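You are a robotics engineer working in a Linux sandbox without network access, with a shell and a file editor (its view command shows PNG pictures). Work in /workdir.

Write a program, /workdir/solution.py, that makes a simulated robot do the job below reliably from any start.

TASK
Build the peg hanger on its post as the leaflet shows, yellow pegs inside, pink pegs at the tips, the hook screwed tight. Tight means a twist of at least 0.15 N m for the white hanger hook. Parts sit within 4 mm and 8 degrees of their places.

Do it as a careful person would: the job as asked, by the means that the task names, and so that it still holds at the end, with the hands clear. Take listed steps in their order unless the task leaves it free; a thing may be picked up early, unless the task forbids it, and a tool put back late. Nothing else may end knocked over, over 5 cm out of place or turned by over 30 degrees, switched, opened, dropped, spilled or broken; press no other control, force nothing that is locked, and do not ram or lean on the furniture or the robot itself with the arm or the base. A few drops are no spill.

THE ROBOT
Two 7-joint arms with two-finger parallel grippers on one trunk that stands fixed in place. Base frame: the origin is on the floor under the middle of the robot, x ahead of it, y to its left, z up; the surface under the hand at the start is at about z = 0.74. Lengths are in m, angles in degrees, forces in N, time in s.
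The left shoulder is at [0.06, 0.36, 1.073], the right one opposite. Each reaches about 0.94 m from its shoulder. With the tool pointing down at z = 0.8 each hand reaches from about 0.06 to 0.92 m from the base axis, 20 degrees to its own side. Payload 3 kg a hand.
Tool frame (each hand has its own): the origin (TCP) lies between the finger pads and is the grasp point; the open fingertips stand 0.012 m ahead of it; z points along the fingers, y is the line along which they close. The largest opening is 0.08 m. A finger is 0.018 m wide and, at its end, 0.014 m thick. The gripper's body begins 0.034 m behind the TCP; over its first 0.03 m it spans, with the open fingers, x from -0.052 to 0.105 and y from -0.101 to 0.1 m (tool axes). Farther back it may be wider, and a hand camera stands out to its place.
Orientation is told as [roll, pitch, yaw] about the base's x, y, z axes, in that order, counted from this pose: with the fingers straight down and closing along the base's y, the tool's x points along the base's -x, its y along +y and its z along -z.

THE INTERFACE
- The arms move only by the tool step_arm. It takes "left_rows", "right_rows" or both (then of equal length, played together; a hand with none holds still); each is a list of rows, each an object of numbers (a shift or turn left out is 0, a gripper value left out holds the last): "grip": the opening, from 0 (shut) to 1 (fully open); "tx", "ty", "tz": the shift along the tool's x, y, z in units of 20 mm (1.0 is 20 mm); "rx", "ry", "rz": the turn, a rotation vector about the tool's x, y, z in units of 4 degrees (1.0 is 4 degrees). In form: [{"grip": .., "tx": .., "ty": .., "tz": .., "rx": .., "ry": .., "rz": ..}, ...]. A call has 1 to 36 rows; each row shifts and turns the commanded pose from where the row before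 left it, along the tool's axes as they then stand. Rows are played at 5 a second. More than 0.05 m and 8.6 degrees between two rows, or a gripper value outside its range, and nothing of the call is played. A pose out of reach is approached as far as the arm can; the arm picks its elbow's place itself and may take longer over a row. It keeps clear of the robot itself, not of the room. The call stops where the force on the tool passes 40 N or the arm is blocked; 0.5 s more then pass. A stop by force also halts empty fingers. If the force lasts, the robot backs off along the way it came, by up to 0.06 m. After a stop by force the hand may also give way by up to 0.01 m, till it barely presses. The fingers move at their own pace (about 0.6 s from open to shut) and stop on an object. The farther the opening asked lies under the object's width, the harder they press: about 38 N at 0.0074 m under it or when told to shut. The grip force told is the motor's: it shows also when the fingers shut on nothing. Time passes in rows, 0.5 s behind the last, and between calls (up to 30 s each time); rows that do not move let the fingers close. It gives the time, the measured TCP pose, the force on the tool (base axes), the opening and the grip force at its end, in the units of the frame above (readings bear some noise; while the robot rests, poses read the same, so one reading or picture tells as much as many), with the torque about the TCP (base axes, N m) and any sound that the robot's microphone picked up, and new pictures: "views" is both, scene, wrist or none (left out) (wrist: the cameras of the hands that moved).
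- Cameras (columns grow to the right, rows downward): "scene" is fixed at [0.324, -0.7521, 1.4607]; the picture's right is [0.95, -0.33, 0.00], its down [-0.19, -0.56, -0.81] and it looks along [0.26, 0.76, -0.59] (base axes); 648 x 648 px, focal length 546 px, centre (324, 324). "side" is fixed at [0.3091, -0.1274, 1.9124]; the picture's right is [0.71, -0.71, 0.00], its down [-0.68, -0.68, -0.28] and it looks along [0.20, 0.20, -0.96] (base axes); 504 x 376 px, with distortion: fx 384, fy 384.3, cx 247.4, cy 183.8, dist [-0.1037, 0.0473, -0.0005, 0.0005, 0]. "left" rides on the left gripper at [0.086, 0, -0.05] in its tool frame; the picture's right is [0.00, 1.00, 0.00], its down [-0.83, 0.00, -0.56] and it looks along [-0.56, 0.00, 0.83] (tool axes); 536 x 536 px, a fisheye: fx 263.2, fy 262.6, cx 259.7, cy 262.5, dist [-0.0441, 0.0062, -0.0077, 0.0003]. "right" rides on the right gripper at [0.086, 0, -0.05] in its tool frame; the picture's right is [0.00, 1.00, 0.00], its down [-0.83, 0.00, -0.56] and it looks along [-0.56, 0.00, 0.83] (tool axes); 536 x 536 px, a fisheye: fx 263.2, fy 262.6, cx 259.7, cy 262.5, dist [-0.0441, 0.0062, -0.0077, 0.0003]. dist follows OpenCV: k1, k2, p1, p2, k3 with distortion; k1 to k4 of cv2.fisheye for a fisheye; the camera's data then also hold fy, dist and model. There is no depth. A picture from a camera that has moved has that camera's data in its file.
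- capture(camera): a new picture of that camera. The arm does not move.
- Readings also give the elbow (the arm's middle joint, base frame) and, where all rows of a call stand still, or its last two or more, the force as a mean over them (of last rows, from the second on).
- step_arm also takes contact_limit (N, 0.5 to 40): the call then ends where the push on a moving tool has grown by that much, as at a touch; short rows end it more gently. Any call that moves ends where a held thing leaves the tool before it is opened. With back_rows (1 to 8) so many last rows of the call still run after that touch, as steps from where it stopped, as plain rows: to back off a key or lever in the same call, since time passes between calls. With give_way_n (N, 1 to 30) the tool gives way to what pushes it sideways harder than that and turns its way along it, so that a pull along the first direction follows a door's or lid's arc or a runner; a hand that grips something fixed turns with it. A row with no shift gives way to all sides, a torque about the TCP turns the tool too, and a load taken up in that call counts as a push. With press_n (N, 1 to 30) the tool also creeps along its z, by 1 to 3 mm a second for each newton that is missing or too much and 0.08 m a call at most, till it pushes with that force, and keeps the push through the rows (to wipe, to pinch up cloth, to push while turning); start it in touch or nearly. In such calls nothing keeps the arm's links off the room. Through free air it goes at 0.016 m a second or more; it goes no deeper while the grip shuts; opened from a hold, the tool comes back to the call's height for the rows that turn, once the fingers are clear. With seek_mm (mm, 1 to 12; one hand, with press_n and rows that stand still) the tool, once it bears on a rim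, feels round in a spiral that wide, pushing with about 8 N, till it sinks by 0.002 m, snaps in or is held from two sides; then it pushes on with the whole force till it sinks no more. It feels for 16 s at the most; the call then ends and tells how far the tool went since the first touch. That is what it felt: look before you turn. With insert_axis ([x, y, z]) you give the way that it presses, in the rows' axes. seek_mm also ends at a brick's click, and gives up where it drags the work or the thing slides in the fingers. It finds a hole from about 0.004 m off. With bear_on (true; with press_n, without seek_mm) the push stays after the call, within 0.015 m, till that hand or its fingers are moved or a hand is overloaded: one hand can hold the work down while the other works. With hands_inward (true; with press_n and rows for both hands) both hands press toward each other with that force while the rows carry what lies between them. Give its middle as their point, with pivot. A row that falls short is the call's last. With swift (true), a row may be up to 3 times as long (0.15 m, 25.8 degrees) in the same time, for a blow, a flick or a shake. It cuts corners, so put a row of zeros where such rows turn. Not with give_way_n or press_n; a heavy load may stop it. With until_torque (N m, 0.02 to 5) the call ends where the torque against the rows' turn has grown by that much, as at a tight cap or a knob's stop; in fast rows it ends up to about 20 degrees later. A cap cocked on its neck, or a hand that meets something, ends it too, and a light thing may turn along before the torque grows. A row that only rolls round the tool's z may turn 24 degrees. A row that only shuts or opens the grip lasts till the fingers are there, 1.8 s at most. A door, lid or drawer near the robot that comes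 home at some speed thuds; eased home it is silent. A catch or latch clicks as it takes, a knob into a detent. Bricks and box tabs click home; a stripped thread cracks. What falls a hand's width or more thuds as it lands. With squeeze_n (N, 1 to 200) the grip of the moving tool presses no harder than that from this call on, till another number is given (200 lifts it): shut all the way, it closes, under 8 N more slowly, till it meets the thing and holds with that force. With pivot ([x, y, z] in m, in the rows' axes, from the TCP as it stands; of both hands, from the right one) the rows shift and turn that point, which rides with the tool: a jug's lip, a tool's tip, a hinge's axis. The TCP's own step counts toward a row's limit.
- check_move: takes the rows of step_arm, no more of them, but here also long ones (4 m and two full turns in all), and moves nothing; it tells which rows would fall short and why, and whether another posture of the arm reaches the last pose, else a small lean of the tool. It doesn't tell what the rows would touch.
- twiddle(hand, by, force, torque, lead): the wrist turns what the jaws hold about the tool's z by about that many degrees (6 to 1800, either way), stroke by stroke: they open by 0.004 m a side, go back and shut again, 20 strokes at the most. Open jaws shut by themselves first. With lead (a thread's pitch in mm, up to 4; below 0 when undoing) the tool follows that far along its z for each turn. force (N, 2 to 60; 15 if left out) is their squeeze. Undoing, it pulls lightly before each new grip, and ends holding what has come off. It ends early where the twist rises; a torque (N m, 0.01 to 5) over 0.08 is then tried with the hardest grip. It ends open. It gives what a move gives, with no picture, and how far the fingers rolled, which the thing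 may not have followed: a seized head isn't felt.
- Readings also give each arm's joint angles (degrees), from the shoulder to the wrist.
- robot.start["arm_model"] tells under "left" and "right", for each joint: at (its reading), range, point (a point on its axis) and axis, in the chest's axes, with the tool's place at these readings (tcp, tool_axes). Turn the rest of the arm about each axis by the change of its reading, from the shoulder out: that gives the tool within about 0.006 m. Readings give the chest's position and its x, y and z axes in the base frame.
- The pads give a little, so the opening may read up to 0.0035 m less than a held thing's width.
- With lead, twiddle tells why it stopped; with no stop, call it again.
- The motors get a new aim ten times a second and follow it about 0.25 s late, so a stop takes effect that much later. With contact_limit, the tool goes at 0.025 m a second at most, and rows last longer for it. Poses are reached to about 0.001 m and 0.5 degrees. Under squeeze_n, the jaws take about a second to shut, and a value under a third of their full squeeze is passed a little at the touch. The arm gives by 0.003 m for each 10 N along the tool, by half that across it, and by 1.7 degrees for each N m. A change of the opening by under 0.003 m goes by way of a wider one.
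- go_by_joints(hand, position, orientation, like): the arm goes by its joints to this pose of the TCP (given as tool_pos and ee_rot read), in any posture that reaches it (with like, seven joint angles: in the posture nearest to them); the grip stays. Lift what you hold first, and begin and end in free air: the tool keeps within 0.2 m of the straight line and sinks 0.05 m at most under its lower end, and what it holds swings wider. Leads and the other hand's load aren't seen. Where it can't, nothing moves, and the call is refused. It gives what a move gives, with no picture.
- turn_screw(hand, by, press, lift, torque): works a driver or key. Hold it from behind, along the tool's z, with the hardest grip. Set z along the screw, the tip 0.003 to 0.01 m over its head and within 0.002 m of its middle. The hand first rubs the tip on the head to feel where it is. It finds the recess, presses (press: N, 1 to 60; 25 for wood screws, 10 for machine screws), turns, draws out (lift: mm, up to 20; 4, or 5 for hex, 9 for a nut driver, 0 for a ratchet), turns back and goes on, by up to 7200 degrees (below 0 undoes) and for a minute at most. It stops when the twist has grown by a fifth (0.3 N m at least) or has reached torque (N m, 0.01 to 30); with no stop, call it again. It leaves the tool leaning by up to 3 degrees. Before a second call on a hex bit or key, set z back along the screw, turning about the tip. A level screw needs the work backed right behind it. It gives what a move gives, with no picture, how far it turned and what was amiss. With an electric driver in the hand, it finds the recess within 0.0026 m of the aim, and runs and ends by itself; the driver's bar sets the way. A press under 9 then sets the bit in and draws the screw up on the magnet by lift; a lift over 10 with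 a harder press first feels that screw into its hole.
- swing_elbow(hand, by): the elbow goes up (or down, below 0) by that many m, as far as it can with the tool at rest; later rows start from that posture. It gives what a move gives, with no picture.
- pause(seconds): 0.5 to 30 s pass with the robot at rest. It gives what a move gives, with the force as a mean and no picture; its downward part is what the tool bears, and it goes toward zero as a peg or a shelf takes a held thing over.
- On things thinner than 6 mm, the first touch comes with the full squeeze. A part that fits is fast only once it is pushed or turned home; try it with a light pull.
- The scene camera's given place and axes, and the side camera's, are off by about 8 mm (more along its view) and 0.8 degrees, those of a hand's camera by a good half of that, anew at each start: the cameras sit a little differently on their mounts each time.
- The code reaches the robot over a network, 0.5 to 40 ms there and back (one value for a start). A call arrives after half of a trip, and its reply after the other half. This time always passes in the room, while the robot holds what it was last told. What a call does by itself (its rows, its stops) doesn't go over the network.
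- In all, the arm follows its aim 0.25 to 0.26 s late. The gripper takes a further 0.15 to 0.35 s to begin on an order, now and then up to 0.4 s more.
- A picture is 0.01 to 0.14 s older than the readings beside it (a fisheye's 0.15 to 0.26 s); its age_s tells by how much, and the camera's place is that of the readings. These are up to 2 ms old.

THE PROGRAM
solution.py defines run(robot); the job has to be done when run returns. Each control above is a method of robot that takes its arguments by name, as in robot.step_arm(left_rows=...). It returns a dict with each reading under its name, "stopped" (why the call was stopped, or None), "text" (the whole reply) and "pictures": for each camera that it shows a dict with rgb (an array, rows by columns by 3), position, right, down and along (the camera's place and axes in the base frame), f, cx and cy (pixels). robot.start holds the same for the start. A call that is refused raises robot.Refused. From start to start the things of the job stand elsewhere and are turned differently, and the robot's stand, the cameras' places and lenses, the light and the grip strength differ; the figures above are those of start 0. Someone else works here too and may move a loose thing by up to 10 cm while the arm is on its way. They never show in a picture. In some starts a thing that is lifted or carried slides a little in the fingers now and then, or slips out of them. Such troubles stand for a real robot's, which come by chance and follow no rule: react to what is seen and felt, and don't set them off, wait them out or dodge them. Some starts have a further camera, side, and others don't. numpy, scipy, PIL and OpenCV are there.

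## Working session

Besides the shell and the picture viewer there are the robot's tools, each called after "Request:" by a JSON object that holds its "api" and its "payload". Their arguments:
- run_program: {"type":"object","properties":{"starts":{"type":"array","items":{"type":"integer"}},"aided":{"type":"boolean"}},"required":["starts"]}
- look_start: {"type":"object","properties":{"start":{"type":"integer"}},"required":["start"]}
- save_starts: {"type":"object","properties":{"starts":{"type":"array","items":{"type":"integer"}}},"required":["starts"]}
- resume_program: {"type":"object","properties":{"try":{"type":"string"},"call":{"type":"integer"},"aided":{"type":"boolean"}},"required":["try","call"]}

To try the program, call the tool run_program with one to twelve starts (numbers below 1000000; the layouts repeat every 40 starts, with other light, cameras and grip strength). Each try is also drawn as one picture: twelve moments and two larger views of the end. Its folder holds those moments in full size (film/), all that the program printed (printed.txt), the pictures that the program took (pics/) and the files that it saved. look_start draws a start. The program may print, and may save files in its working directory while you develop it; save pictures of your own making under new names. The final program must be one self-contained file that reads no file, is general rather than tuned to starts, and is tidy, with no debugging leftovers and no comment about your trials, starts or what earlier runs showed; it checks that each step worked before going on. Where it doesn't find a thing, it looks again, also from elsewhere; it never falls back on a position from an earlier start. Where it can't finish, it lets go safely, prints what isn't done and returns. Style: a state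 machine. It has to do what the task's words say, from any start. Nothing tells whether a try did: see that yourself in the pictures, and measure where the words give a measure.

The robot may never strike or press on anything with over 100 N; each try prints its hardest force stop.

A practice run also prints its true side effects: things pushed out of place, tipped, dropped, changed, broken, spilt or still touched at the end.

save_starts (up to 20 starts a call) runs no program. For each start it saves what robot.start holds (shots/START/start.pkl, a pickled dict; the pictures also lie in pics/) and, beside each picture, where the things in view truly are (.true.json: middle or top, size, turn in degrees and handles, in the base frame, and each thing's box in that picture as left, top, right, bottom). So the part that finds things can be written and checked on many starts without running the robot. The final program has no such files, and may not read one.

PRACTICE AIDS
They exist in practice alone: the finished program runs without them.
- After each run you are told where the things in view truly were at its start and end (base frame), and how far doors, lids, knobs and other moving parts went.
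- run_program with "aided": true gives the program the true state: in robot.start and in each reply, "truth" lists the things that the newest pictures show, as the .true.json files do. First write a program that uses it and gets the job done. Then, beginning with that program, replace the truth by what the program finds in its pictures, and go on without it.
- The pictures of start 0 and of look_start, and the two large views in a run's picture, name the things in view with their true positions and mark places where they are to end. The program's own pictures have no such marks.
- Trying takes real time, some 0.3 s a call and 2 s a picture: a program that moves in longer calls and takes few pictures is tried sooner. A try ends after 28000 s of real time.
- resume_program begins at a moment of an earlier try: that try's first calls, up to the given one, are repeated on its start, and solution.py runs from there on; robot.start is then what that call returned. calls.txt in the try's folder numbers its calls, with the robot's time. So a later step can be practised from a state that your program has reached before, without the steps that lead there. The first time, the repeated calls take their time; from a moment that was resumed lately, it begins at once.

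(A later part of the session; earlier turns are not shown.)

```bash
cd /workdir && cat src/60_job*
```

```text
# ---------------------------------------------------------------- the job

PARKS = {"left": shift(0.30, 0.36, 1.15) @ DOWN, "right": shift(0.30, -0.40, 1.15) @ DOWN}
LOOKOUTS = ((0.5, 0.28, 1.12), (0.66, 0.28, 1.1), (0.5, -0.2, 1.12), (0.66, -0.2, 1.1))
CORNERS = ((0.5, 0.35), (0.8, 0.35), (0.5, 0.05), (0.8, 0.05), (0.5, -0.25), (0.8, -0.25))
HEADINGS = (0, 80, -80)
HOVER = 0.045
TIGHT = 0.35
RING_OPENING = 0.07
IN_HAND = (0.5, 0.4, 2.5, 0.7, 1.4, 1.5)
SLID = (2, 0.4, 6, 0.7, 8, 2)
IN_RACK = (0.6, 0.6, 0.3, 0, 0, 1.4)
LYING = (3, 3, 0.4, 0, 0, 3)
LEANING = (3, 3, 2, 4, 4, 4)
OFFSETS = (0, 0, 1, -1, 2, -2, 3, -3, 0.5, -0.5, 1.5, -1.5)
PATIENCE = 12


class Job:
    """Each state is a method that returns the next state; a setback leads to recover."""

    def __init__(self, robot):
        self.rig, self.bench = Rig(robot), Bench()
        self.hands = [Hand(self.rig, side) for side in PARKS]
        self.hand, self.planner = self.hands[0], Planner(self.bench, self.hands)
        self.views, self.places, self.uncalibrated = [], [], self.hands[::-1]
        self.move, self.tight, self.towed, self.tries = None, False, False, 0
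        self.setbacks, self.progress = 0, 0

    def run(self, state):
        while state is not None:
            checkpoint(self, state)  #DEV
            try:
                state = state()
            except Setback as setback:
                print(f"Setback: {setback}.")
                log("SETBACK", state.__name__, setback)  #DEV
                self.setbacks += 1
                state = self.recover if self.setbacks <= PATIENCE else self.give_up

    # ------------------------------------------------------------ getting about

    def use(self, hand):
        """Makes a hand the working one and parks the other."""
        for other in self.hands:
            if other is not hand and other.active:
                self.hand = other
                self.travel(PARKS[other.side])
            other.active = other is hand
        self.hand = hand

    def travel(self, goal, opening=None):
        self.hand.travel(self.bench.space(self.hand.load), goal, opening)

    def look_at(self, place, height, heading=0, tilt=0):
        """A view from as nearly over a place as the hand can get."""
        hand, space = self.hand, self.bench.space()
        ray = unit(np.subtract(place[:2], hand.shoulder[:2]))
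        attitude = turn(z=np.degrees(np.arctan2(ray[1], ray[0])) + hand.sign * heading) @ DOWN @ turn(y=tilt)
        for back in np.arange(0.04, 0.4, 0.01):
            tool = shift(*place[:2] - back * ray, height + max(0.0, back - 0.2)) @ attitude
            if hand.strain(tool) < np.inf and space.travel_gap(hand, tool, hand.width) > 0.015:
                self.travel(tool)
                return hand.look()
        raise Setback("there is no room to look from")

    def lose(self, part):
        """Strikes a part off, to be looked for around its last place."""
        self.bench.forget(part)
        self.places = [part.middle[:2]] + sorted(CORNERS, key=lambda corner: norm(corner - part.middle[:2]))[:3]

    # ------------------------------------------------------------ finding things

    def survey(self):
        """Finds the walls, the leaflets and the post."""
        self.views = []
        for x, y, z in LOOKOUTS:
            self.use(self.hands[y < 0])
            self.travel(shift(x, y, z + 0.01 * self.setbacks) @ DOWN, FULL_OPENING)
            self.views.append(self.hand.look())
        self.bench.measure_room(self.views[:2], self.views[2:])
        found = [item for view in self.views for item in search(view, POST, (0.4, -0.3), (0.95, 0.45))]
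        if not found:
            raise Setback("the post is not in sight")
        self.bench.set_post(max(found, key=first)[1])
        return self.calibrate

    def calibrate(self):
        """Learns how a hand's camera sits, from views of the post."""
        post = self.bench.post
        self.use(self.uncalibrated[0])
        views = [self.look_at(spot(post.pose), *stance)
                 for stance in ((0.96, 80), (0.92, 0, 15), (0.97, 0, -15), (0.93, -80), (0.94, -170))]
        pose, match = calibrate(self.hand, post.pose, views + [view for view in self.views if view.hand is self.hand])
        if match < SURE - 0.1:
            self.bench.post = None
            raise Setback("the views of the post do not agree")
        post.pose = max((pose, pose @ turn(z=90)), key=lambda pose: fit(SPIGOT, pose, views, [0.3] * 6, FINE)[1])
        del self.uncalibrated[0]
        if self.uncalibrated:
            return self.calibrate
        self.bench.take_stock(self.views)
        self.places = list(CORNERS)
        return self.search

    def search(self):
        """Looks for missing parts around one place after another."""
        if not (self.bench.missing() and self.places):
            return self.choose
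        place = np.array(self.places.pop(0))
        if place[1] * self.hand.sign < -0.2:
            self.use(self.hands[int(place[1] < 0)])
        views = [self.look_at(place, 1.0, heading) for heading in HEADINGS]
        self.bench.take_stock(views, place)
        return self.search

    # ------------------------------------------------------------ moving a part

    def choose(self):
        shape, self.move = self.bench.next_shape(), None
        if self.bench.built(HOOK) and not self.tight:
            return self.reach_hook
        if shape is None:
            return self.inspect
        if not self.bench.loose(shape):
            self.places = [np.add(corner, 0.01 * self.setbacks - 0.03) for corner in CORNERS]
            self.setbacks += PATIENCE // 2
            raise Setback(f"no {shape.name} is in sight")
        if shape in PEGS.values() and self.bench.rack is not None and not self.towed:
            self.move = self.planner.tow()
        self.move = self.move or self.planner.next_move(shape)
        if self.move is None:
            print(f"There is no way to bring a {shape.name}.")
            return self.give_up
        if isinstance(self.move, Drag):
            return self.drag
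        log("move", self.move.hand.side, self.move.part.shape.name, say(self.move.part.pose), "->", say(self.move.goal), "cost", round(self.move.cost, 1), "grasp", say(self.move.grasp.tool))  #DEV
        return self.approach

    def approach(self):
        """Hovers over the part and sees whether it lies where it was seen."""
        _, hand, part, grasp, _, _ = self.move
        self.use(hand)
        expected = part.pose
        self.travel(backed(expected @ grasp.tool, expected, HOVER), grasp.width + SPARE_OPENING)
        view, racked = hand.look(), part.seat in self.bench.holes
        rack_gone = racked and not self.bench.refit_rack(view)
        if not any(self.bench.refit(part, [view], spreads) for spreads in ([IN_RACK] if racked else [LYING, LEANING])):
            if rack_gone and not self.bench.find_rack(self.look_at(self.bench.rack.middle, 1.05)):
                raise Setback("the rack is not where it was")
            if apart(expected, part.pose)[0] > 5 * MM:
                return self.choose
            self.bench.ghosts.append(part)
            self.lose(part)
            raise Setback(f"the {part.shape.name} is not where it was")
        distance, angle = apart(expected, part.pose)
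        if distance > 5 * MM or angle > 5:
            return self.choose
        return self.tow if self.move.seat is part.seat else self.grasp

    def grasp(self):
        _, hand, part, grasp, _, _ = self.move
        self.take(part, grasp)
        seat, depth = part.seat, 0.0 if part.seat is None else part.seat.depth
        if seat is None or seat in self.bench.holes:
            free = not hand.feel(raised(hand.aim, depth + 0.012), 5 * MM, 6)
        else:
            free = hand.draw_out(depth + 0.012)
        if not free:
            hand.slide(part.pose @ grasp.tool, (0, 0, 0), [1], 4)
            self.let_go(grasp.width + SPARE_OPENING)
            raise Setback(f"the {part.shape.name} does not come free")
        self.bench.put(part, None)
        return self.carry

    def take(self, part, grasp):
        hand, tool = self.hand, part.pose @ grasp.tool
        hand.go(hand.corrected(backed(tool, part.pose, 0.8 * HOVER), (0, 0, 0)))
        if hand.feel(hand.corrected(backed(tool, part.pose, 2 * MM), (0, 0, 0)), 5 * MM, 4):
            raise Setback(f"the fingers touched something beside the {part.shape.name}")
        hand.settle(tool, tolerance=0.5 * MM)
        hand.grip(0.0)
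        log("  grip", hand.width, (hand.force - hand.tare).round(1))  #DEV
        if not -3.5 * MM < hand.width - grasp.width < 2 * MM:
            hand.grip(grasp.width + SPARE_OPENING)
            raise Setback(f"the fingers missed the {part.shape.name}")
        hand.load, hand.hold = part, inverse(grasp.tool)

    def carry(self):
        _, hand, _, _, seat, goal = self.move
        self.travel(raised(goal @ inverse(hand.hold), seat.depth + 0.018))
        self.tries = 0
        return self.insert

    def sight(self):
        """Looks at the load and its seat; returns the tool's pose with the load seated."""
        _, hand, part, _, seat, goal = self.move
        view = hand.look()
        pose, match = fit(part.shape, part.pose, [view], IN_HAND, COARSE, (), plumbed(hand.pose), 4)
        if match < SURE + 0.1:
            slid = fit(part.shape, part.pose, [view], SLID, COARSE, (), plumbed(hand.pose), 5)
            pose, match = slid if slid[1] > match + 0.07 else (pose, match)
        log("  hold", np.round(np.r_[spot(inverse(hand.pose) @ pose @ inverse(hand.hold)) / MM, rotation_of(inverse(hand.pose) @ pose @ inverse(hand.hold))], 1), round(match, 2))  #DEV
        if match < SURE - 0.1:
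            if seat.parent is None:
                return goal @ inverse(hand.hold)
            raise Setback(f"the {part.shape.name} sits badly in the fingers")
        if not self.tries or apart(pose, part.pose)[0] > 1.5 * MM:
            part.pose, hand.hold = pose, inverse(hand.pose) @ pose
        if seat in self.bench.holes:
            self.bench.refit_rack(view)
        elif seat.parent in self.bench.built(ARM) and not self.bench.refit(seat.parent, [view], ON_HANGER):
            self.bench.follow_hanger(view)
        return min(seat.poses(part.shape), key=lambda pose: apart(pose, goal)[1]) @ inverse(hand.hold)

    def insert(self):
        """Lowers the load into its seat. After a miss it rises and aims anew, later a little to either side."""
        _, hand, part, grasp, seat, _ = self.move
        target, entry = self.sight(), seat.depth / MM
        target = shift(*unit(np.cross(target[:3, 1], [0, 0, 1])) * OFFSETS[self.tries] * MM) @ target
        foot, enough = carried(hand.hold, part.shape.foot), 5 if seat.parent is None else 2

        def height():
            return (carried(hand.pose, foot) - carried(target, foot))[2] / MM

        if not hand.slide(target, foot, [entry + 8], 4):
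            hand.settle(raised(target, (entry + 2.5) * MM), foot)
            if part.shape in PEGS.values() and seat.parent is not None:
                enough = entry - 12
                if not hand.slide(target, foot, [entry - 5], 3) and hand.push()[2] < 0.7:
                    last = 1.5 + grasp.drop / MM
                    hand.slide(target, foot, [*np.arange(entry - 15, last + 8, -10), last], 3)
            else:
                hand.slide(target, foot, [entry - 5, 3, -1] if entry > 8 else [-1], 3)
                log("  lowered to", round(height(), 1))  #DEV
                if height() > enough and seat.parent is not None:
                    hand.seek()
        log("  inserted to", round(height(), 1))  #DEV
        if height() < enough:
            return self.release
        hand.go(raised(hand.aim, (entry + 18 - height()) * MM), stride=4 * MM)
        self.tries += 1
        if self.tries == len(OFFSETS):
            raise Setback(f"the {part.shape.name} does not go in")
        return self.insert

    def let_go(self, opening):
        hand = self.hand
        pose = hand.unload().pose
        hand.grip(opening)
        hand.go(backed(hand.aim, pose, HOVER), stride=0.015)

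    def release(self):
        """Lets go and sees whether the part has stayed in its seat."""
        _, hand, part, grasp, seat, _ = self.move
        self.let_go(grasp.width + SPARE_OPENING)
        part.pose = raised(part.pose, (spot(seat.pose) - spot(part.pose))[2])
        if seat.parent is None:
            if tipped(part):
                self.lose(part)
            return self.search
        view = self.look_at(spot(seat.pose), 0.97) if lean_of(hand.pose @ DOWN) > 25 else hand.look()
        if part.shape is ARM:
            self.bench.refit(seat.parent, [view], (0.3, 0.3, 0.3, 0.2, 0.2, 1.5))
        if seat.parent in self.bench.built(ARM):
            self.bench.follow_hanger(view)
        seen = self.bench.refit(part, [view], SEATED, 0.4)
        log("  seated", say(inverse(seat.pose) @ part.pose))  #DEV
        if not (seen and seat.holds(part)):
            self.lose(part)
            raise Setback(f"the {part.shape.name} is not in its seat")
        self.bench.put(part, seat)
        built = sum(len(self.bench.built(shape)) for shape in STEPS)
        if built > self.progress:
            self.progress, self.setbacks = built, 0
        return self.choose

    # ------------------------------------------------------------ making room

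    def drag(self):
        """Pulls a part that cannot be gripped along the table, then looks where it has got to."""
        (hand, part, tool, step), self.move = self.move, None
        self.setbacks += 1
        if self.setbacks > PATIENCE:
            raise Setback(f"the {part.shape.name} cannot be pulled into the open")
        log("drag", hand.side, say(part.pose), "tool", say(tool), step.round(3))  #DEV
        self.use(hand)
        self.planner.shunned.append(tool)
        self.travel(raised(tool, HOVER), 0.0)
        expected = part.middle
        if not self.bench.refit(part, [hand.look()], LYING, 0.4):
            self.lose(part)
            raise Setback(f"the {part.shape.name} is not where it was")
        tool = shift(*(part.middle - expected)[:2]) @ tool
        if hand.feel(hand.corrected(raised(tool, 3 * MM), (0, 0, 0)), 5 * MM, 4):
            raise Setback(f"the fingers touched something beside the {part.shape.name}")
        hand.feel(raised(hand.aim, -8 * MM), MM, 3)
        hand.rub(step)
        log("  dragged", say(hand.pose), hand.force - hand.tare)  #DEV
        hand.go(raised(hand.aim, HOVER), stride=0.015)
        part.pose = shift(*step) @ part.pose
        self.lose(part)
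        return self.search

    def tow(self):
        """Pulls the rack away from the post, with one of its pegs for a handle."""
        _, hand, part, grasp, _, goal = self.move
        step, before = spot(goal) - spot(part.pose), spot(part.pose)
        self.take(part, grasp)
        self.towed = True
        hand.feel(shift(*step[:2]) @ hand.aim, 2.5 * MM, 15)
        log("  towed", say(hand.pose), hand.force - hand.tare)  #DEV
        hand.go(shift(*-MM * unit(step[:2])) @ hand.pose)
        step = spot(hand.pose @ hand.hold) - before
        self.let_go(grasp.width + SPARE_OPENING)
        self.bench.move(self.bench.rack, shift(*step[:2]) @ self.bench.rack.pose)
        part.pose = part.seat.pose
        self.bench.find_rack(self.look_at(self.bench.rack.middle, 1.0))
        return self.choose

    # ------------------------------------------------------------ screwing the hook

    def ring_grasp(self, hand):
        """The upright grasp of the hook that leaves the most room to turn it clockwise."""
        pose = self.bench.built(HOOK)[0].pose
        upright = shift(*spot(pose)) @ turn(z=yaw_of(pose))
        tools = [upright @ grasp.tool for grasp in grasps_of(HOOK) if grasp.cost == 0]
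        return min(tools, key=lambda tool: abs(hand.wrist(tool)[1] - ROLL_LIMIT + 100))

    def reach_hook(self):
        self.use(min(self.hands, key=lambda hand: hand.strain(raised(self.ring_grasp(hand), HOVER))))
        self.travel(raised(self.ring_grasp(self.hand), HOVER), RING_OPENING)
        self.hand.rest()
        self.hand.tare = self.hand.force
        if self.hand.feel(raised(self.hand.aim, -HOVER), 5 * MM, 4):
            raise Setback("the fingers touched something beside the hook")
        self.tries = 0
        return self.grip_hook

    def grip_hook(self):
        hand, hook = self.hand, self.bench.built(HOOK)[0]
        if not self.bench.refit(hook, [hand.look()], (1, 1, 1.5, 1, 1, 3), 0.4):
            if not self.tight:
                self.lose(hook)
            raise Setback("the hook is not seen where it was")
        hand.settle(self.ring_grasp(hand), tolerance=0.4 * MM)
        hand.grip(0.0)
        if not 6 * MM < hand.width < 11 * MM:
            hand.grip(RING_OPENING)
            raise Setback("the fingers missed the hook")
        hand.load, hand.hold = hook, inverse(hand.pose) @ hook.pose
        return self.centre if self.tight else self.stroke

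    def stroke(self):
        """Turns the hook as far as the wrist goes, or until it is tight."""
        hand, left = self.hand, self.bench.thread_left()
        angle = min(180, hand.wrist(hand.pose)[1] + ROLL_LIMIT - 15)
        self.tries += 1
        log("  stroke", round(left, 1), round(angle))  #DEV
        if self.tries > 14:
            raise Setback("the hook does not screw down")
        if hand.roll(angle, 15 if left > 2.5 else 5, press_n=3, until_torque=0.2):
            if left > 4:
                hand.roll(-min(90, ROLL_LIMIT - hand.wrist(hand.pose)[1]), 10, press_n=2)
                raise Setback("the hook binds on its thread")
            for _ in range(8):
                hand.roll(1.5, 1.5)
                log("    torque", hand.reading("ft_torque"))  #DEV
                if hand.reading("ft_torque")[2] > TIGHT:
                    self.tight = True
                    hand.roll(-5, 2.5)
                    return self.centre
        hand.unload()
        hand.aim = hand.pose
        hand.grip(RING_OPENING)
        hand.roll(hand.wrist(hand.aim)[1] - hand.wrist(self.ring_grasp(hand))[1], 23)
        return self.grip_hook

    def centre(self):
        """Turns the hanger by its hook to the middle of its play."""
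        hand = self.hand
        for _ in range(4):
            view = hand.look()
            hook = hand.load.pose
            twist = self.bench.follow_hanger(view)
            hand.load.pose = hook
            if abs(twist) < 0.3:
                break
            hand.roll(twist, 2)
        self.let_go(RING_OPENING)
        return self.choose

    # ------------------------------------------------------------ ending

    def inspect(self):
        """Looks the hanger over: every peg in its slot, and the arms over their places."""
        views = [self.look_at(spot(self.bench.post.pose), 1.03, heading) for heading in (60, -100)]
        twist = np.mean([self.bench.follow_hanger(view) for view in views])
        for peg in [part for shape in PEGS.values() for part in self.bench.built(shape)]:
            if self.bench.shows_peg(peg.seat, views) is not peg.shape:
                self.lose(peg)
                raise Setback(f"a {peg.shape.name} has left its slot")
        if abs(twist) > 0.6 and self.setbacks < PATIENCE:
            self.setbacks += PATIENCE // 3
            return self.reach_hook
        self.park()
        print("The hanger is built.")
        return None

    def park(self):
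        for hand in self.hands:
            self.hand = hand
            with contextlib.suppress(Setback):
                if hand.active:
                    self.travel(PARKS[hand.side])

    def recover(self):
        """Gets the hand free and empty, and takes the job up again."""
        hand, move, self.move = self.hand, self.move, None
        hand.aim = hand.pose
        if hand.load is not None and hand.width < 3 * MM:
            self.lose(hand.unload())
            hand.grip(0.03)
        elif move is not None and move.part in self.bench.parts:
            self.planner.shunned.append((move.goal if hand.load else move.part.pose) @ move.grasp.tool)
        if hand.load is not None and hand.load.seat is not None:
            self.let_go(RING_OPENING)
        self.rise()
        if hand.load is not None:
            self.move = self.planner.way_out(hand, self.bench.vacant(self.bench.holes) * (hand.load.shape in PEGS.values()))
            return self.carry if self.move else self.give_up
        if self.bench.post is None:
            return self.survey
        return self.calibrate if self.uncalibrated else self.search

    def rise(self):
        """Backs straight up out of a tight spot."""
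        hand = self.hand
        space = self.bench.space(hand.load)
        for _ in range(4):
            above = raised(hand.aim, 0.015)
            if space.travel_gap(hand, hand.aim, hand.width) > 0.012 or hand.feel(above, 5 * MM, 6):
                break

    def give_up(self):
        """Sets down what is held, takes the hands away and tells what is not done."""
        hand = self.hand
        hand.aim = hand.pose
        with contextlib.suppress(Setback):
            self.rise()
            move = hand.load and hand.load.seat is None and self.planner.way_out(hand, [])
            if move:
                self.travel(raised(move.goal @ move.grasp.tool, 0.02))
                hand.feel(raised(hand.aim, -0.02), 2 * MM, 3)
        with contextlib.suppress(Setback):
            if hand.load is not None:
                self.let_go(min(hand.width + SPARE_OPENING, FULL_OPENING))
        self.park()
        undone = [f"{count - len(self.bench.built(shape))} x {shape.name} not placed"
                  for shape, count in STEPS.items() if len(self.bench.built(shape)) < count]
        print("Not done:", ", ".join(undone + ["hook not screwed tight"] * (not self.tight)) or "the last check")
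        return None


def run(robot):
    job = Job(robot)
    job.run(job.survey)
```

```bash
cd /workdir && cat dev/lib.py dev/sim.py dev/t20.py dev/x_drop.py dev/x_plan1.py dev/ev.sh dev/ed.py
```

```text
import sys,pickle,glob,json,time,types
sys.path.insert(0,'/workdir/dev')
import build
for _f in sorted(glob.glob('/workdir/src/*.py')): exec(compile(open(_f).read(),_f,'exec'))
def rpy_pose(p,rpy):
    T=shift(*p);T[:3,:3]=Rotation.from_euler('xyz',rpy,degrees=True).as_matrix();return T@DOWN
def fake(pic,read,h,mount=None,wood=None):
    hand=types.SimpleNamespace(pose=rpy_pose(read[h+'_tool_pos'],read[h+'_ee_rot']),width=read[h+'_gripper_width'],mount=MOUNT if mount is None else mount,wood=wood,side=h)
    return View(pic,hand)
def start_views(k):
    s=pickle.load(open(f'/workdir/shots/{k}/start.pkl','rb'))
    return {h:fake(s['pictures'][h],s,h) for h in('left','right')}
def truth(k):
    out={}
    for f in glob.glob(f'/workdir/shots/{k}/pics/*.true.json'):
        for t in json.load(open(f))['things']: out[(t['name'],tuple(t['centre']))]=t
    return list(out.values())
def true_part(t):
    T=shift(*t['centre'])@turn(z=t['yaw']);n=t['name']
    if 'hub' in n: return Part(HUB,T@shift(z=-.025))
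    if 'arm' in n: return Part(ARM,T@shift(-.0558,0,-.01))
    return Part(PEGS[n.split()[0]],T@shift(z=.0245))
def old_views(run):
    p=pickle.load(open('/workdir/dev/p0.pkl','rb'));out=[]
    for f in sorted(glob.glob(run+'/shot_*.pkl')):
        d=pickle.load(open(f,'rb'));h=d['cam']
        v=fake(d,d['read'],h,nudged(MOUNT,[p[h[0]+k] for k in 'xyzabc']));v.name=d['name'];out.append(v)
    return out
def overlay(view,shape,pose,size=440,pad=14,others=(),text=''):
    eye=carried(inverse(pose),spot(view.camera));P,T=shape.outline(eye);W=carried(pose,P)
    ok=~shape.hides(P,eye,-.15*MM)&view.shows(W)
    for o in others: ok&=~o.hides(W,spot(view.camera),0.)
    allp=view.project(W);uv=allp[ok];b=uv if len(uv) else allp
    c=(b.min(0)+b.max(0))/2;r=(b.max(0)-b.min(0)).max()/2+pad;k=size/2/r
    A=np.array([[-k,0,size/2+k*c[0]],[0,-k,size/2+k*c[1]]]);im=cv2.warpAffine(view.image[:,:,::-1].astype(np.uint8),A,(size,size),flags=cv2.INTER_CUBIC)
    for q in uv: cv2.circle(im,tuple(int(v) for v in (A[:,:2]@q+A[:,2])*16),18,(0,0,255) if shape.colour!='pink' else (0,255,0),-1,cv2.LINE_AA,4)
    cv2.putText(im,text,(4,16),0,.5,(0,0,0),3);cv2.putText(im,text,(4,16),0,.5,(0,255,0),1)
    return im
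def grid(ims,n,f='/workdir/dev/a.png'):
    ims=list(ims)
    while len(ims)%n: ims.append(0*ims[0])
    cv2.imwrite(f,np.vstack([np.hstack(ims[i:i+n]) for i in range(0,len(ims),n)]))
def say(T): return f'{(spot(T)*1000).round(1)} {Rotation.from_matrix(T[:3,:3]).as_euler("ZYX",degrees=True).round(1)}'
def load_view(f,mount=None):
    d=pickle.load(open(f,'rb'));d['rgb']=cv2.imdecode(d['png'],1)
    hand=types.SimpleNamespace(pose=d['tool'],width=d['width'],mount=d['mount'] if mount is None else mount,wood=d['wood'],side=d['side'])
    return View(d,hand)
def run_views(run): return [load_view(f) for f in sorted(glob.glob(run+'/view_*.pkl'))]
def plot(x,ys,ylim,title='',size=(220,200),marks=()):
    im=np.full((size[1],size[0],3),255,np.uint8);X=lambda v:(v-x[0])/(x[-1]-x[0])*size[0];Y=lambda v:(ylim[1]-v)/(ylim[1]-ylim[0])*size[1]
    cv2.line(im,(0,int(Y(0))),(size[0],int(Y(0))),(200,200,200));cv2.rectangle(im,(0,0),(size[0]-1,size[1]-1),(150,150,150))
    for m in marks: cv2.line(im,(int(X(m)),0),(int(X(m)),size[1]),(0,200,0))
    for y,c in zip(ys,((0,0,0),(0,0,255),(255,0,0),(0,160,0))):
        ok=np.isfinite(y);cv2.polylines(im,[np.int32(np.c_[X(np.asarray(x)),Y(np.asarray(y))][ok]*16)],False,c,1,cv2.LINE_AA,4)
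    cv2.putText(im,title,(3,14),0,.45,(0,0,0),1);return im

LOG=[]
def log(*a): LOG.append(a)
def load_state(f):
    import io
    shapes={s.name:s for s in (POST,HUB,ARM,HOOK,RACK,LEAFLET,*PEGS.values())}
    class U(pickle.Unpickler):
        def persistent_load(self,p): return {'shape':shapes.get(p[1]),'rig':None,'view':None,'eye':EYE,'class':globals().get(p[1])}[p[0]]
    return U(open(f,'rb')).load()[0]
def state_at(run,call):
    return load_state(max(f for f in glob.glob(run+'/state_*.pkl') if int(f.split('state_')[1][:4])<=call))
def checkpoint(*a): pass
from ik import *
import sys,os
L=pickle.load(open('/workdir/dev/layouts.pkl','rb'))
SH={'hub':HUB,'arm':ARM,'hook':HOOK}
class FakeRobot:
    class Refused(Exception): pass
    def __init__(s,start):
        s.start=s.r=dict(start);s.k={h:Kin(start,h) for h in('left','right')};s.aim={h:s.k[h].fk(s.k[h].q)[0] for h in s.k};s.stat={h:[] for h in s.k};s.n=0;s.sw=0;s.dev=0
    def read(s):
        for h,k in s.k.items():
            T=k.fk(k.q)[0];s.r[h+'_tool_pos']=spot(T);s.r[h+'_ee_rot']=Rotation.from_matrix((T@DOWN)[:3,:3]).as_euler('xyz',degrees=True);s.r[h+'_joint angles']=k.q.copy()
        s.r['stopped']=None;s.n+=1;return s.r
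    def note(s,h): k=s.k[h];s.stat[h].append([k.elbow()[1],abs(k.swivel()),abs(k.q[0]),np.delete(np.minimum(k.q-k.rng[:,0],k.rng[:,1]-k.q),3).min(),apart(k.fk(k.q)[0],s.aim[h])[0]])
    def step_arm(s,**a):
        for h in s.k:
            for r in a.get(h+'_rows',()):
                v=np.array([r.get(x,0) for x in ROW_KEYS]);A=s.aim[h];s.aim[h]=A@shift(*v[:3]*.02)@turn(*v[3:]*4)
                s.k[h].goto(A@shift(*v[:3]*.01)@turn(*v[3:]*2));s.k[h].goto(s.aim[h]);s.note(h)
                if 'grip' in r: s.r[h+'_gripper_width']=max(.01,r['grip']*.08)
        return s.read()
    def go_by_joints(s,hand,position,orientation,like):
        k=s.k[hand];q0=k.q;k.q=np.array(like);k.goto(s.aim[hand]);s.sw+=1;s.dev=max(s.dev,apart(k.fk((q0+k.q)/2)[0],s.aim[hand])[0]);s.note(hand);return s.read()
    def report(s,wall):
        o=''
        for h,v in s.stat.items():
            v=np.array(v or [[0]*5]);o+=f' |{h[0]}'+(f' wall {(wall-v[:,0].max())*1e3:.0f}' if h=='left' else '')+f' sw {v[:,1].max():.0f} q1 {v[:,2].max():.0f} marg {v[:,3].min():.0f} err {v[:,4].max()*1e3:.0f}'
        return o+f' | swings {s.sw} dev {s.dev*1e3:.0f} calls {s.n}'
def make(k,L=L):
    s=pickle.load(open(f'/workdir/shots/{k%20}/start.pkl','rb'));rig=Rig(FakeRobot(s))
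    hands=[Hand(rig,h) for h in('left','right')];b=Bench();b.walls=L[k]['walls'];b.leaflets=[Part(LEAFLET,P) for P in L[k]['leaflets']]
    for n,P in L[k]['parts']:
        if n=='post': b.set_post(P)
        elif n=='rack': b.set_rack(P if abs(yaw_of(P))<90 else P@turn(z=180))
        else: b.parts.append(Part(SH[n],P))
    for h,c in zip(b.holes,'YPYYPPYYPPPY'): b.parts.append(Part(PEGS['yellow' if c=='Y' else 'pink'],h.pose,h))
    return b,hands
def sim(k,L=L,routes=True):
    b,hands=make(k,L);pl=Planner(b,hands);out=[];t=time.time();paths={h.side:[('start',[h.aim])] for h in hands}
    towed=False
    for n in range(40):
        sh=b.next_shape()
        if sh is None: break
        if sh in PEGS.values() and not towed:
            m=pl.tow()
            if m:
                towed=True;step=spot(m.goal)-spot(m.part.pose);b.move(b.rack,shift(*step)@b.rack.pose);out.append(f'TOW{m.hand.side[0]}{(step*1000).round()}({m.cost:.0f})');continue
        m=pl.next_move(sh)
        if isinstance(m,Drag):
            d=m
            if d:
                out.append(f'DRAG{d.hand.side[0]}{(d.part.middle*1000).round()}{(d.step*1000).round()}/{lean_of(d.tool@DOWN):.0f}');pl.shunned.append(d.tool)
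                if routes:
                    h=d.hand
                    for o in hands:
                        if o is not h and o.active: o.travel(b.space(),PARKS[o.side],.03)
                        o.active=o is h
                    try: h.travel(b.space(),raised(d.tool,HOVER),0.0)
                    except Setback as e: out.append('!'+str(e))
                    for T in (d.tool,shift(*d.step)@d.tool,raised(shift(*d.step)@d.tool,HOVER)): h.play(h.line(h.aim,T))
                d.part.pose=shift(*d.step*.85)@d.part.pose;continue
        if not m: out.append('STUCK '+sh.name+str([(p.middle*1000).round() for p in b.loose(sh)][:3]));break
        h=m.hand;tool=m.part.pose@m.grasp.tool;final=m.seat in b.seats[m.part.shape];dr=min(m.grasp.drop,m.seat.depth);note=''
        def go(h,T,op,tag):
            try: h.travel(b.space(h.load),T,op);r=''
            except Setback as e:
                r='!'+tag+str(e)[:6];pickle.dump((h.aim,T,op,h.side,h.hold,h.load and h.load.shape.name,[(p.shape.name,p.pose) for p in b.things(h.load)],b.walls),open(f'/tmp/fail{k}.pkl','wb'));h.play(h.line(h.aim,T))
            return r
        def put(T): h.play(h.line(h.aim,T))
        for o in hands:
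            if o is not h and o.active and routes: note+=go(o,PARKS[o.side],.03,'p')
            o.active=o is h
        if routes:
            note+=go(h,backed(tool,m.part.pose,.045),m.grasp.width+SPARE_OPENING,'a');put(tool)
            put(raised(tool,(m.part.seat.depth if m.part.seat else 0)+.015));h.load,h.hold=m.part,inverse(m.grasp.tool)
            note+=go(h,raised(m.goal@m.grasp.tool,m.seat.depth+.022),m.grasp.width,'c');h.load=None;put(raised(m.goal@m.grasp.tool,dr));put(raised(m.goal@m.grasp.tool,.045+dr))
        m.part.pose=m.goal@shift(z=-.0095*(sh is HOOK and final));b.put(m.part,m.seat if m.seat.parent else None)
        tilt=round(lean_of(m.grasp.tool@DOWN))
        out.append(('' if final else 'RELAY:')+h.side[0].upper()+m.part.shape.name[0]+(f'/{tilt}' if tilt else '')+('w' if m.grasp.width>.02 or m.grasp.width<.007 else '')+(f'({m.cost:.0f})' if m.cost>5 else '')+note)
    print(k,' '.join(out),f'{time.time()-t:.0f}s','\n    ',hands[0].rig.robot.report(b.walls[1]),flush=True)
if __name__=='__main__':
    for k in map(int,sys.argv[1:]): sim(k)
# stray pegs at random places: can the planner bring them home?
from sim import *
def finished(k,rng):
    b,hands=make(k)
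    for sh in (HUB,ARM,HOOK):
        for p in b.loose(sh):
            s=b.vacant(b.seats[sh])[0];p.pose=s.pose@shift(z=-.0095*(sh is HOOK));b.put(p,s)
    n=rng.integers(0,12)
    for i in range(n):
        sh=b.next_shape();p=b.loose(sh)[0];S=b.vacant(b.seats[sh]);s=S[rng.integers(len(S))];p.pose=s.pose;b.put(p,s)
    return b,hands
def trial(seed):
    rng=np.random.default_rng(seed);k=seed%20;b,hands=finished(k,rng);sh=b.next_shape();p=b.loose(sh)[0];b.put(p,None)
    while True:
        u=rng.random();c=spot(b.rack.pose)*(1-u)+spot(b.post.pose)*u+rng.normal(0,.08,3)
        rest=sh.rests[rng.integers(len(sh.rests))]
        p.pose=shift(*c[:2],TABLE)@turn(z=rng.random()*360)@shift(*-carried(rest,sh.middle)[:2])@rest
        if b.space(p).box_gaps(sh.boxes(),p.pose)[0].min()>.004 and norm(p.middle-b.post.middle)>.085 and abs(carried(inverse(b.rack.pose),p.middle)[:2]/[.092,.075]).max()>1: break
    pl=Planner(b,hands);out=[f'{seed} r{pl.distance(p)*1e3:.0f} {(p.middle[:2]*1e3).round()} {"flat" if abs(p.pose[2,1])>.5 else "edge"}'];t=time.time()
    for n in range(8):
        m=pl.next_move(sh)
        if not m: out.append('STUCK');break
        h=m.hand
        for o in hands:
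            if o is not h and o.active: o.travel(b.space(),PARKS[o.side],.03)
            o.active=o is h
        def go(T,op):
            try: h.travel(b.space(h.load),T,op)
            except Setback as e: out.append('!'+str(e)[:10]);h.play(h.line(h.aim,T))
        if isinstance(m,Drag):
            out.append(f'drag{(m.step*1e3).round()}');pl.shunned.append(m.tool);p.pose=shift(*m.step*.6)@p.pose;continue
        tool=p.pose@m.grasp.tool;go(backed(tool,p.pose,.045),m.grasp.width+SPARE_OPENING);h.play(h.line(h.aim,tool));h.play(h.line(h.aim,raised(tool,.012)));h.load,h.hold=p,inverse(m.grasp.tool)
        G=m.goal@m.grasp.tool;go(raised(G,m.seat.depth+.018),m.grasp.width);h.load=None;dr=min(m.grasp.drop,m.seat.depth);h.play(h.line(h.aim,raised(G,dr)));h.play(h.line(h.aim,raised(G,dr+.045)))
        out.append(f'{h.side[0]}/{lean_of(m.grasp.tool@DOWN):.0f}>'+('table' if m.seat.parent is None else m.seat.parent.shape.name))
        p.pose=m.goal
        if m.seat.parent is not None: break
    print(*out,f'{time.time()-t:.0f}s',hands[0].rig.robot.report(b.walls[1]),flush=True)
if __name__=="__main__":
    for s in range(int(sys.argv[1]),int(sys.argv[2])): trial(s)

# practice drops: open the fingers on the way, as a slip would
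_RNG = [None]; _PLAN = {}; _ARM = [None]
_WIN = {"hub": (0.035, 0.11), "arm": (0.04, 0.13), "hook": (0.05, 0.2), "yellow peg": (0.08, 0.3), "pink peg": (0.08, 0.3)}
_carry = Job.carry
def carry(self):
    if _RNG[0] is None:
        _RNG[0] = r = np.random.default_rng(int(1e4 * abs(self.rig.robot.start["left_tool_pos"][0]) + 1e7 * abs(self.rig.robot.start["right_tool_pos"][1])))
        _PLAN.update(DROPS(r)); log("PLAN", _PLAN)
    name = self.hand.load.shape.name
    if name in _PLAN and _PLAN[name] and self.move.seat.parent is not None and self.move.seat not in self.bench.holes:
        _PLAN[name][0] -= 1
        if _PLAN[name][0] < 0:
            _PLAN[name].pop(0); _ARM[0] = (spot(self.bench.post.pose), _RNG[0].uniform(*_WIN[name]))
    try: return _carry(self)
    finally: _ARM[0] = None
Job.carry = carry
_call3 = Rig.call
_play = Hand.play
def play(self, poses, opening=None, **options):
    if _ARM[0] and self.load is not None:
        c, r = _ARM[0]
        d = [norm((carried(p @ self.hold, self.load.shape.middle) - c)[:2]) for p in poses[:36]]
        k = next((i for i, x in enumerate(d) if x < r), None)
        if k is not None:
            _ARM[0] = None; w = self.width; k = max(0, k - 1)
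            log("DROP", self.load.shape.name, say(poses[k] @ self.hold), "r", round(d[k] * 1e3))
            def call(rig, control, **a):
                rows = a[self.side + "_rows"]; rows[k]["grip"] = float((w + 0.006) / 0.08)
                Rig.call = _call3
                n = min(len(rows), k + 5)
                _call3(rig, control, **{self.side + "_rows": rows[:n]})
                return _call3(rig, control, **{self.side + "_rows": [{"grip": 0.0}]})
            Rig.call = call
    return _play(self, poses, opening, **options)
Hand.play = play
def DROPS(r):
    return {"hub": [0] * (r.random() < 0.35), "arm": [int(r.integers(1, 6))], "hook": [0], "yellow peg": [int(r.integers(0, 3)), int(r.integers(0, 2))], "pink peg": [int(r.integers(0, 3)), 1]}
# events of a run: bash dev/ev.sh runs/NNN_*
for d in "$@"; do echo "== $d"; grep -E "SETBACK|\] drag|towed|heard: (thud|crack)|found (pink|yellow)" $d/log.txt | cut -c1-130; done
def sub(f,a,b):
    f='/workdir/src/'+f if '/' not in f else f
    t=open(f).read(); assert t.count(a)==1,(f,a,t.count(a)); open(f,'w').write(t.replace(a,b))
def cut(f,a,b,new):
    f='/workdir/src/'+f if '/' not in f else f
    t=open(f).read(); i=t.index(a); j=t.index(b,i) if b else len(t); open(f,'w').write(t[:i]+new+t[j:])
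```

```bash
cd /workdir && cat dev/build.py dev/harness.py; grep -n "refused" runs/025_start47/printed.txt | head -3 | cut -c1-400; grep -n -B8 -m1 "refused" runs/025_start47/printed.txt | cut -c1-220
```

```text
import glob,sys,re,base64,zlib
def source(dev=True):
    t=''.join(open(f).read() for f in sorted(glob.glob('/workdir/src/*.py')))
    if not dev: t=''.join(l for l in t.splitlines(True) if not l.rstrip().endswith('#DEV'))
    return t
if __name__=='__main__':
    # final | dev [extra.py] [state.pkl]
    if sys.argv[1]=='final': t=source(False)
    else:
        t=source(True)+open('/workdir/dev/harness.py').read()
        for a in sys.argv[1:]:
            if a.endswith('.pkl'):
                n=int(re.search(r'state_(\d+)',a).group(1))
                t+=f'\n_DATA={base64.b64encode(zlib.compress(open(a,"rb").read()))!r}\ndef resumed(robot): return restore(robot,_DATA,{n})\ndef run(robot):\n    job,name=resumed(robot) if robot.start["time_s"]>1 else (Job(robot),"survey")\n    job.run(getattr(job,name))\n'
        for a in sys.argv[1:]:
            if a.endswith('.py'): t+=open(a).read()
    open('/workdir/solution.py','w').write(t); compile(t,'solution.py','exec'); print(len(t.splitlines()),'lines')


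# ================= DEV HARNESS =================
import pickle, time as _time, os as _os, traceback as _tb
_LOG = []
_N = {"calls": 0, "views": 0}
_RIG = [None]
def say(T): return f'{(spot(T)*1000).round(1)} {Rotation.from_matrix(T[:3,:3]).as_euler("ZYX",degrees=True).round(1)}'
def log(*a):
    t = _RIG[0].readings["time_s"] if _RIG[0] else 0
    with open("log.txt", "a") as f: print(f"[{t:6.1f} c{_N['calls']} v{_N['views']}]", *a, file=f)
_call = Rig.call
def _call2(self, control, **k):
    _RIG[0] = self
    r = _call(self, control, **k); _N["calls"] += 1
    if r: log("  STOPPED", str(r)[:200])
    for l in self.readings["text"].split("\n"):
        if "sound" in l.lower() or "heard" in l.lower(): log("  SOUND", l[:200])
    return r
Rig.call = _call2
_vinit = View.__init__
def _vinit2(self, picture, hand):
    _vinit(self, picture, hand); _N["views"] += 1; _N["calls"] += 1; self.number = _N["views"]
    d = {k: v for k, v in picture.items() if k != "rgb"}
    d.update(png=cv2.imencode(".png", picture["rgb"])[1], tool=hand.pose, width=hand.width, side=hand.side, mount=hand.mount, wood=hand.wood)
    pickle.dump(d, open(f"view_{_N['views']:03d}.pkl", "wb"))
View.__init__ = _vinit2

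import io as _io, base64 as _b64, zlib as _zlib
def _shapes(): return {s.name: s for s in (POST, HUB, ARM, HOOK, RACK, LEAFLET, *PEGS.values())}
_CLASSES = lambda: {k: v for k, v in globals().items() if isinstance(v, type) and v.__module__ == Job.__module__}
class _P(pickle.Pickler):
    def persistent_id(self, o):
        if isinstance(o, Shape) and _shapes().get(o.name) is o: return ("shape", o.name)
        if isinstance(o, Rig): return ("rig", "")
        if isinstance(o, View): return ("view", "")
        if o is EYE: return ("eye", "")
        if isinstance(o, type) and _CLASSES().get(o.__name__) is o: return ("class", o.__name__)
def checkpoint(job, state):
    log("STATE", state.__name__, _time.strftime("%H:%M:%S"))
    f = _io.BytesIO(); _P(f).dump((job, state.__name__)); open(f"state_{_N['calls']:04d}_{state.__name__}.pkl", "wb").write(f.getvalue())
def restore(robot, data, calls):
    rig = Rig(robot); _RIG[0] = rig; _N["calls"] = calls
    class U(pickle.Unpickler):
        def persistent_load(self, p): return {"shape": _shapes().get(p[1]), "rig": rig, "view": None, "eye": EYE, "class": _CLASSES().get(p[1])}[p[0]]
    job, name = U(_io.BytesIO(_zlib.decompress(_b64.b64decode(data)))).load()
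    job.views = []
    for o, d in ((job, dict(places=[], towed=False, uncalibrated=[], setbacks=0, progress=0)), (job.bench, dict(ghosts=[])), (job.planner, dict(shunned=[]))):
        for k, v in d.items(): o.__dict__.setdefault(k, v)
    return job, name
4:Setback: go_by_joints was refused: it found no way there; nothing moved.
5:Setback: go_by_joints was refused: it found no way there; nothing moved.
6:Setback: go_by_joints was refused: it found no way there; nothing moved.
1-Setback: the arm slipped out.
2-solution.py:1799: UserWarning: Gimbal lock detected. Setting third angle to zero since it is not possible to uniquely determine all angles.
3-  state = state()
4:Setback: go_by_joints was refused: it found no way there; nothing moved.
```

```bash
cd /workdir && n=$(grep -n -m1 "refused" runs/025_start47/log.txt | cut -d: -f1); sed -n "$((n-22)),$((n+8))p" runs/025_start47/log.txt | cut -c1-200
```

```text
[ 367.3 c224 v38] STATE grasp 02:04:03
[ 371.2 c227 v38]   SHORT 4.7 0.2 ["left joints allow a turn about the tool's z of: [260.0, -110.0]"]
[ 374.5 c231 v38]   grip 0.0092 [ 0.  -0.2  0.2]
[ 375.6 c232 v38] STATE carry 02:04:09
[ 381.8 c233 v38]   SHORT 6.4 0.4 ["left joints allow a turn about the tool's z of: [50.0, -280.0]"]
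[ 381.8 c233 v38] STATE insert 02:04:15
[ 382.8 c235 v39]   hold [ 1.5 -0.1  0.4 -0.9 -0.3 -0.7] 0.77
[ 384.6 c236 v39]     slide 8.0 [ 1.6 -0.1  6.1] [ 0.   0.  -0.4] False
[ 388.3 c240 v39]   STOPPED stopped in row 4 (left hand): the force on the tool changed by as much as was asked; the commanded pose now lies on the row's line, as far along as the tool got
[ 389.3 c241 v39]     slide -1 [-0.3  0.3 -0.7] [-0.2  0.2  0.8] True
[ 389.3 c241 v39]   lowered to -0.7
[ 389.3 c241 v39]   inserted to -0.7
[ 389.3 c241 v39] STATE release 02:04:23
[ 391.7 c243 v39] STATE search 02:04:24
[ 391.7 c243 v39] STATE choose 02:04:24
[ 391.7 c243 v39] move left arm [439.7 -29.7 750.4] [-49.2 -89.6  48.9] -> [710.7  85.7 835.4] [88.6  0.   0. ] cost 3.0 grasp [45.  0. 16.] [ -0.  20. 180.]
[ 391.7 c243 v39] STATE approach 02:04:24
[ 391.7 c243 v39] swing left 8 7.66 1.61
[ 398.7 c247 v39] swing left 1 1.78 1.78
[ 402.1 c249 v39] swing left 1 1.83 1.82
[ 405.7 c251 v39]   SHORT 9.6 16.3 ["left hand out of reach, approached as far as the arm can: row 5 (row 5: the arm would meet the robot's body; short by 0.005 m and 8.0 degrees)", "left joints allow
[ 405.7 c251 v39] swing left 1 2.15 1.79
[ 405.7 c251 v39] SETBACK approach go_by_joints was refused: it found no way there; nothing moved
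[ 405.7 c251 v39] STATE recover 02:04:37
[ 405.7 c251 v39] STATE search 02:04:37
[ 405.7 c251 v39] STATE choose 02:04:37
[ 405.7 c251 v39] move left arm [439.7 -29.7 750.4] [-49.2 -89.6  48.9] -> [710.7  85.7 835.4] [88.6  0.   0. ] cost 3.5 grasp [70.  0. 16.] [ -0.  20. 180.]
[ 405.7 c251 v39] STATE approach 02:04:37
[ 405.7 c251 v39] swing left 1 1.97 1.81
[ 405.7 c251 v39] SETBACK approach go_by_joints was refused: it found no way there; nothing moved
[ 405.7 c251 v39] STATE recover 02:04:39
```

```bash
cd /workdir && grep -E "DROP|SETBACK|\] drag|found|\] move|dragged" runs/025_start41/log.txt | tail -42 | cut -c1-170
```

```text
[ 613.7 c364 v62] DROP arm [601.8 275.4 864.9] [11.8 -0.  -0.1] r 147
[ 617.8 c366 v62] SETBACK carry the arm slipped out
[ 631.2 c376 v65]   found arm [692.1 211.1 748. ] [92.2  0.  90. ] 0.64
[ 631.2 c376 v65] drag left [692.1 211.1 748. ] [92.2  0.  90. ] tool [698.5 321.3 773.9] [-120.  -42. -180.] [-0.028  0.028]
[ 631.2 c376 v65] SETBACK drag no free way for the left hand
[ 631.2 c376 v65] drag left [692.1 211.1 748. ] [92.2  0.  90. ] tool [698.1 321.5 773.9] [-100.  -42. -180.] [-0.028  0.028]
[ 653.7 c379 v66]   refit arm [692.7 211.2 747.9] [92.1 -0.  90. ] moved [0.6 0.1] match 0.88
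[ 661.5 c382 v66]   dragged [672.1 347.8 771.1] [-100.5  -42.2 -179.5] [ 0.13 -0.55  4.63]
[ 676.9 c392 v69]   found arm [677.1 237.1 748. ] [97.5 -0.  90. ] 0.71
[ 676.9 c392 v69] drag left [677.1 237.1 748. ] [97.5 -0.  90. ] tool [672.7 346.3 771. ] [100.   0. 180.] [-0.028  0.028]
[ 689.7 c395 v70]   refit arm [676.7 237.  747.9] [97.5 -0.  90. ] moved [0.4 0.1] match 0.91
[ 700.4 c401 v70]   dragged [648.2 374.1 768.5] [100.   0. 180.] [ 0.59 -1.16  4.91]
[ 715.5 c411 v73]   found arm [654.4 262.6 748. ] [97.9  0.  90. ] 0.7
[ 715.5 c411 v73] drag left [654.4 262.6 748. ] [97.9  0.  90. ] tool [653.  345.4 771. ] [180.   0. 180.] [-0.028  0.028]
[ 730.6 c414 v74]   refit arm [654.4 262.4 748.1] [97.9  0.  90. ] moved [0.1 0. ] match 0.91
[ 741.9 c420 v74]   dragged [625.5 374.5 768.3] [-179.7    0.2 -180. ] [-0.45 -0.51  1.83]
[ 755.7 c430 v77]   found arm [630.9 287.5 748. ] [97.8 -0.  90. ] 0.71
[ 755.7 c430 v77] drag left [630.9 287.5 748. ] [97.8 -0.  90. ] tool [633.2 344.2 771. ] [180.   0. 180.] [-0.037  0.015]
[ 770.2 c433 v78]   refit arm [630.8 287.7 748. ] [97.8  0.  90. ] moved [0.2 0. ] match 0.87
[ 778.0 c436 v78]   dragged [598.4 358.7 768.3] [180.    0.2 180. ] [0.95 0.85 3.38]
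[ 791.8 c446 v81]   found arm [599.2 301.2 748. ] [97.8 -0.  90. ] 0.66
[ 791.8 c446 v81] drag left [599.2 301.2 748. ] [97.8 -0.  90. ] tool [601.6 357.9 771. ] [180.   0. 180.] [-0.028  0.028]
[ 803.0 c449 v82]   refit arm [599.1 301.2 748. ] [97.8  0.  90. ] moved [0.2 0. ] match 0.83
[ 814.1 c455 v82]   dragged [573.5 385.7 768.2] [180.   0. 180.] [ 0.54 -0.69  2.71]
[ 828.0 c465 v85]   found arm [577.1 323.  748. ] [97.8  0.  90. ] 0.71
[ 828.0 c465 v85] drag left [577.1 323.  748. ] [97.8  0.  90. ] tool [579.5 379.6 771. ] [180.   0. 180.] [ 0.028 -0.028]
[ 840.9 c468 v86]   refit arm [577.  323.5 748. ] [97.8 -0.  90. ] moved [0.5 0. ] match 0.89
[ 850.7 c473 v86]   dragged [607.3 352.5 768. ] [-180.     0.  -179.9] [-0.71  0.9   3.69]
[ 869.3 c487 v89]   found arm [604.2 297.  748. ] [97.9  0.  90. ] 0.69
[ 869.3 c487 v89] drag left [604.2 297.  748. ] [97.9  0.  90. ] tool [606.4 353.6 771. ] [-160.    0. -180.] [-0.028  0.028]
[ 884.0 c490 v90]   refit arm [604.4 296.9 748.1] [98.  0. 90.] moved [0.2 0. ] match 0.93
[ 895.1 c496 v90]   dragged [578.9 381.  768.2] [-160.     0.3 -180. ] [0.71 0.02 4.17]
[ 909.3 c506 v93]   found arm [577.3 323.5 748. ] [98.  0. 90.] 0.69
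[ 909.3 c506 v93] drag left [577.3 323.5 748. ] [98.  0. 90.] tool [579.4 380.2 771. ] [-160.    0. -180.] [ 0.028 -0.028]
[ 922.9 c509 v94]   refit arm [576.9 323.5 748. ] [98. -0. 90.] moved [0.4 0. ] match 0.88
[ 934.1 c515 v94]   dragged [606.3 351.1 768.2] [-1.599e+02  1.000e-01 -1.799e+02] [-0.27  0.12  3.56]
[ 948.0 c525 v97]   found arm [603.8 295.4 748. ] [98.2  0.  90. ] 0.72
[ 948.0 c525 v97] drag left [603.8 295.4 748. ] [98.2  0.  90. ] tool [605.7 352.  771. ] [-140.    0. -180.] [-0.028  0.028]
[ 963.5 c528 v98]   refit arm [604.1 295.1 748. ] [98.2  0.  90. ] moved [0.4 0. ] match 0.84
[ 974.7 c534 v98]   dragged [578.1 381.2 768.1] [-139.8    0.  -180. ] [-0.72 -1.54  4.66]
[ 988.7 c544 v101]   found arm [583.1 318.1 748. ] [97.9  0.  90. ] 0.73
[ 988.7 c544 v101] SETBACK drag the arm cannot be pulled into the open
```

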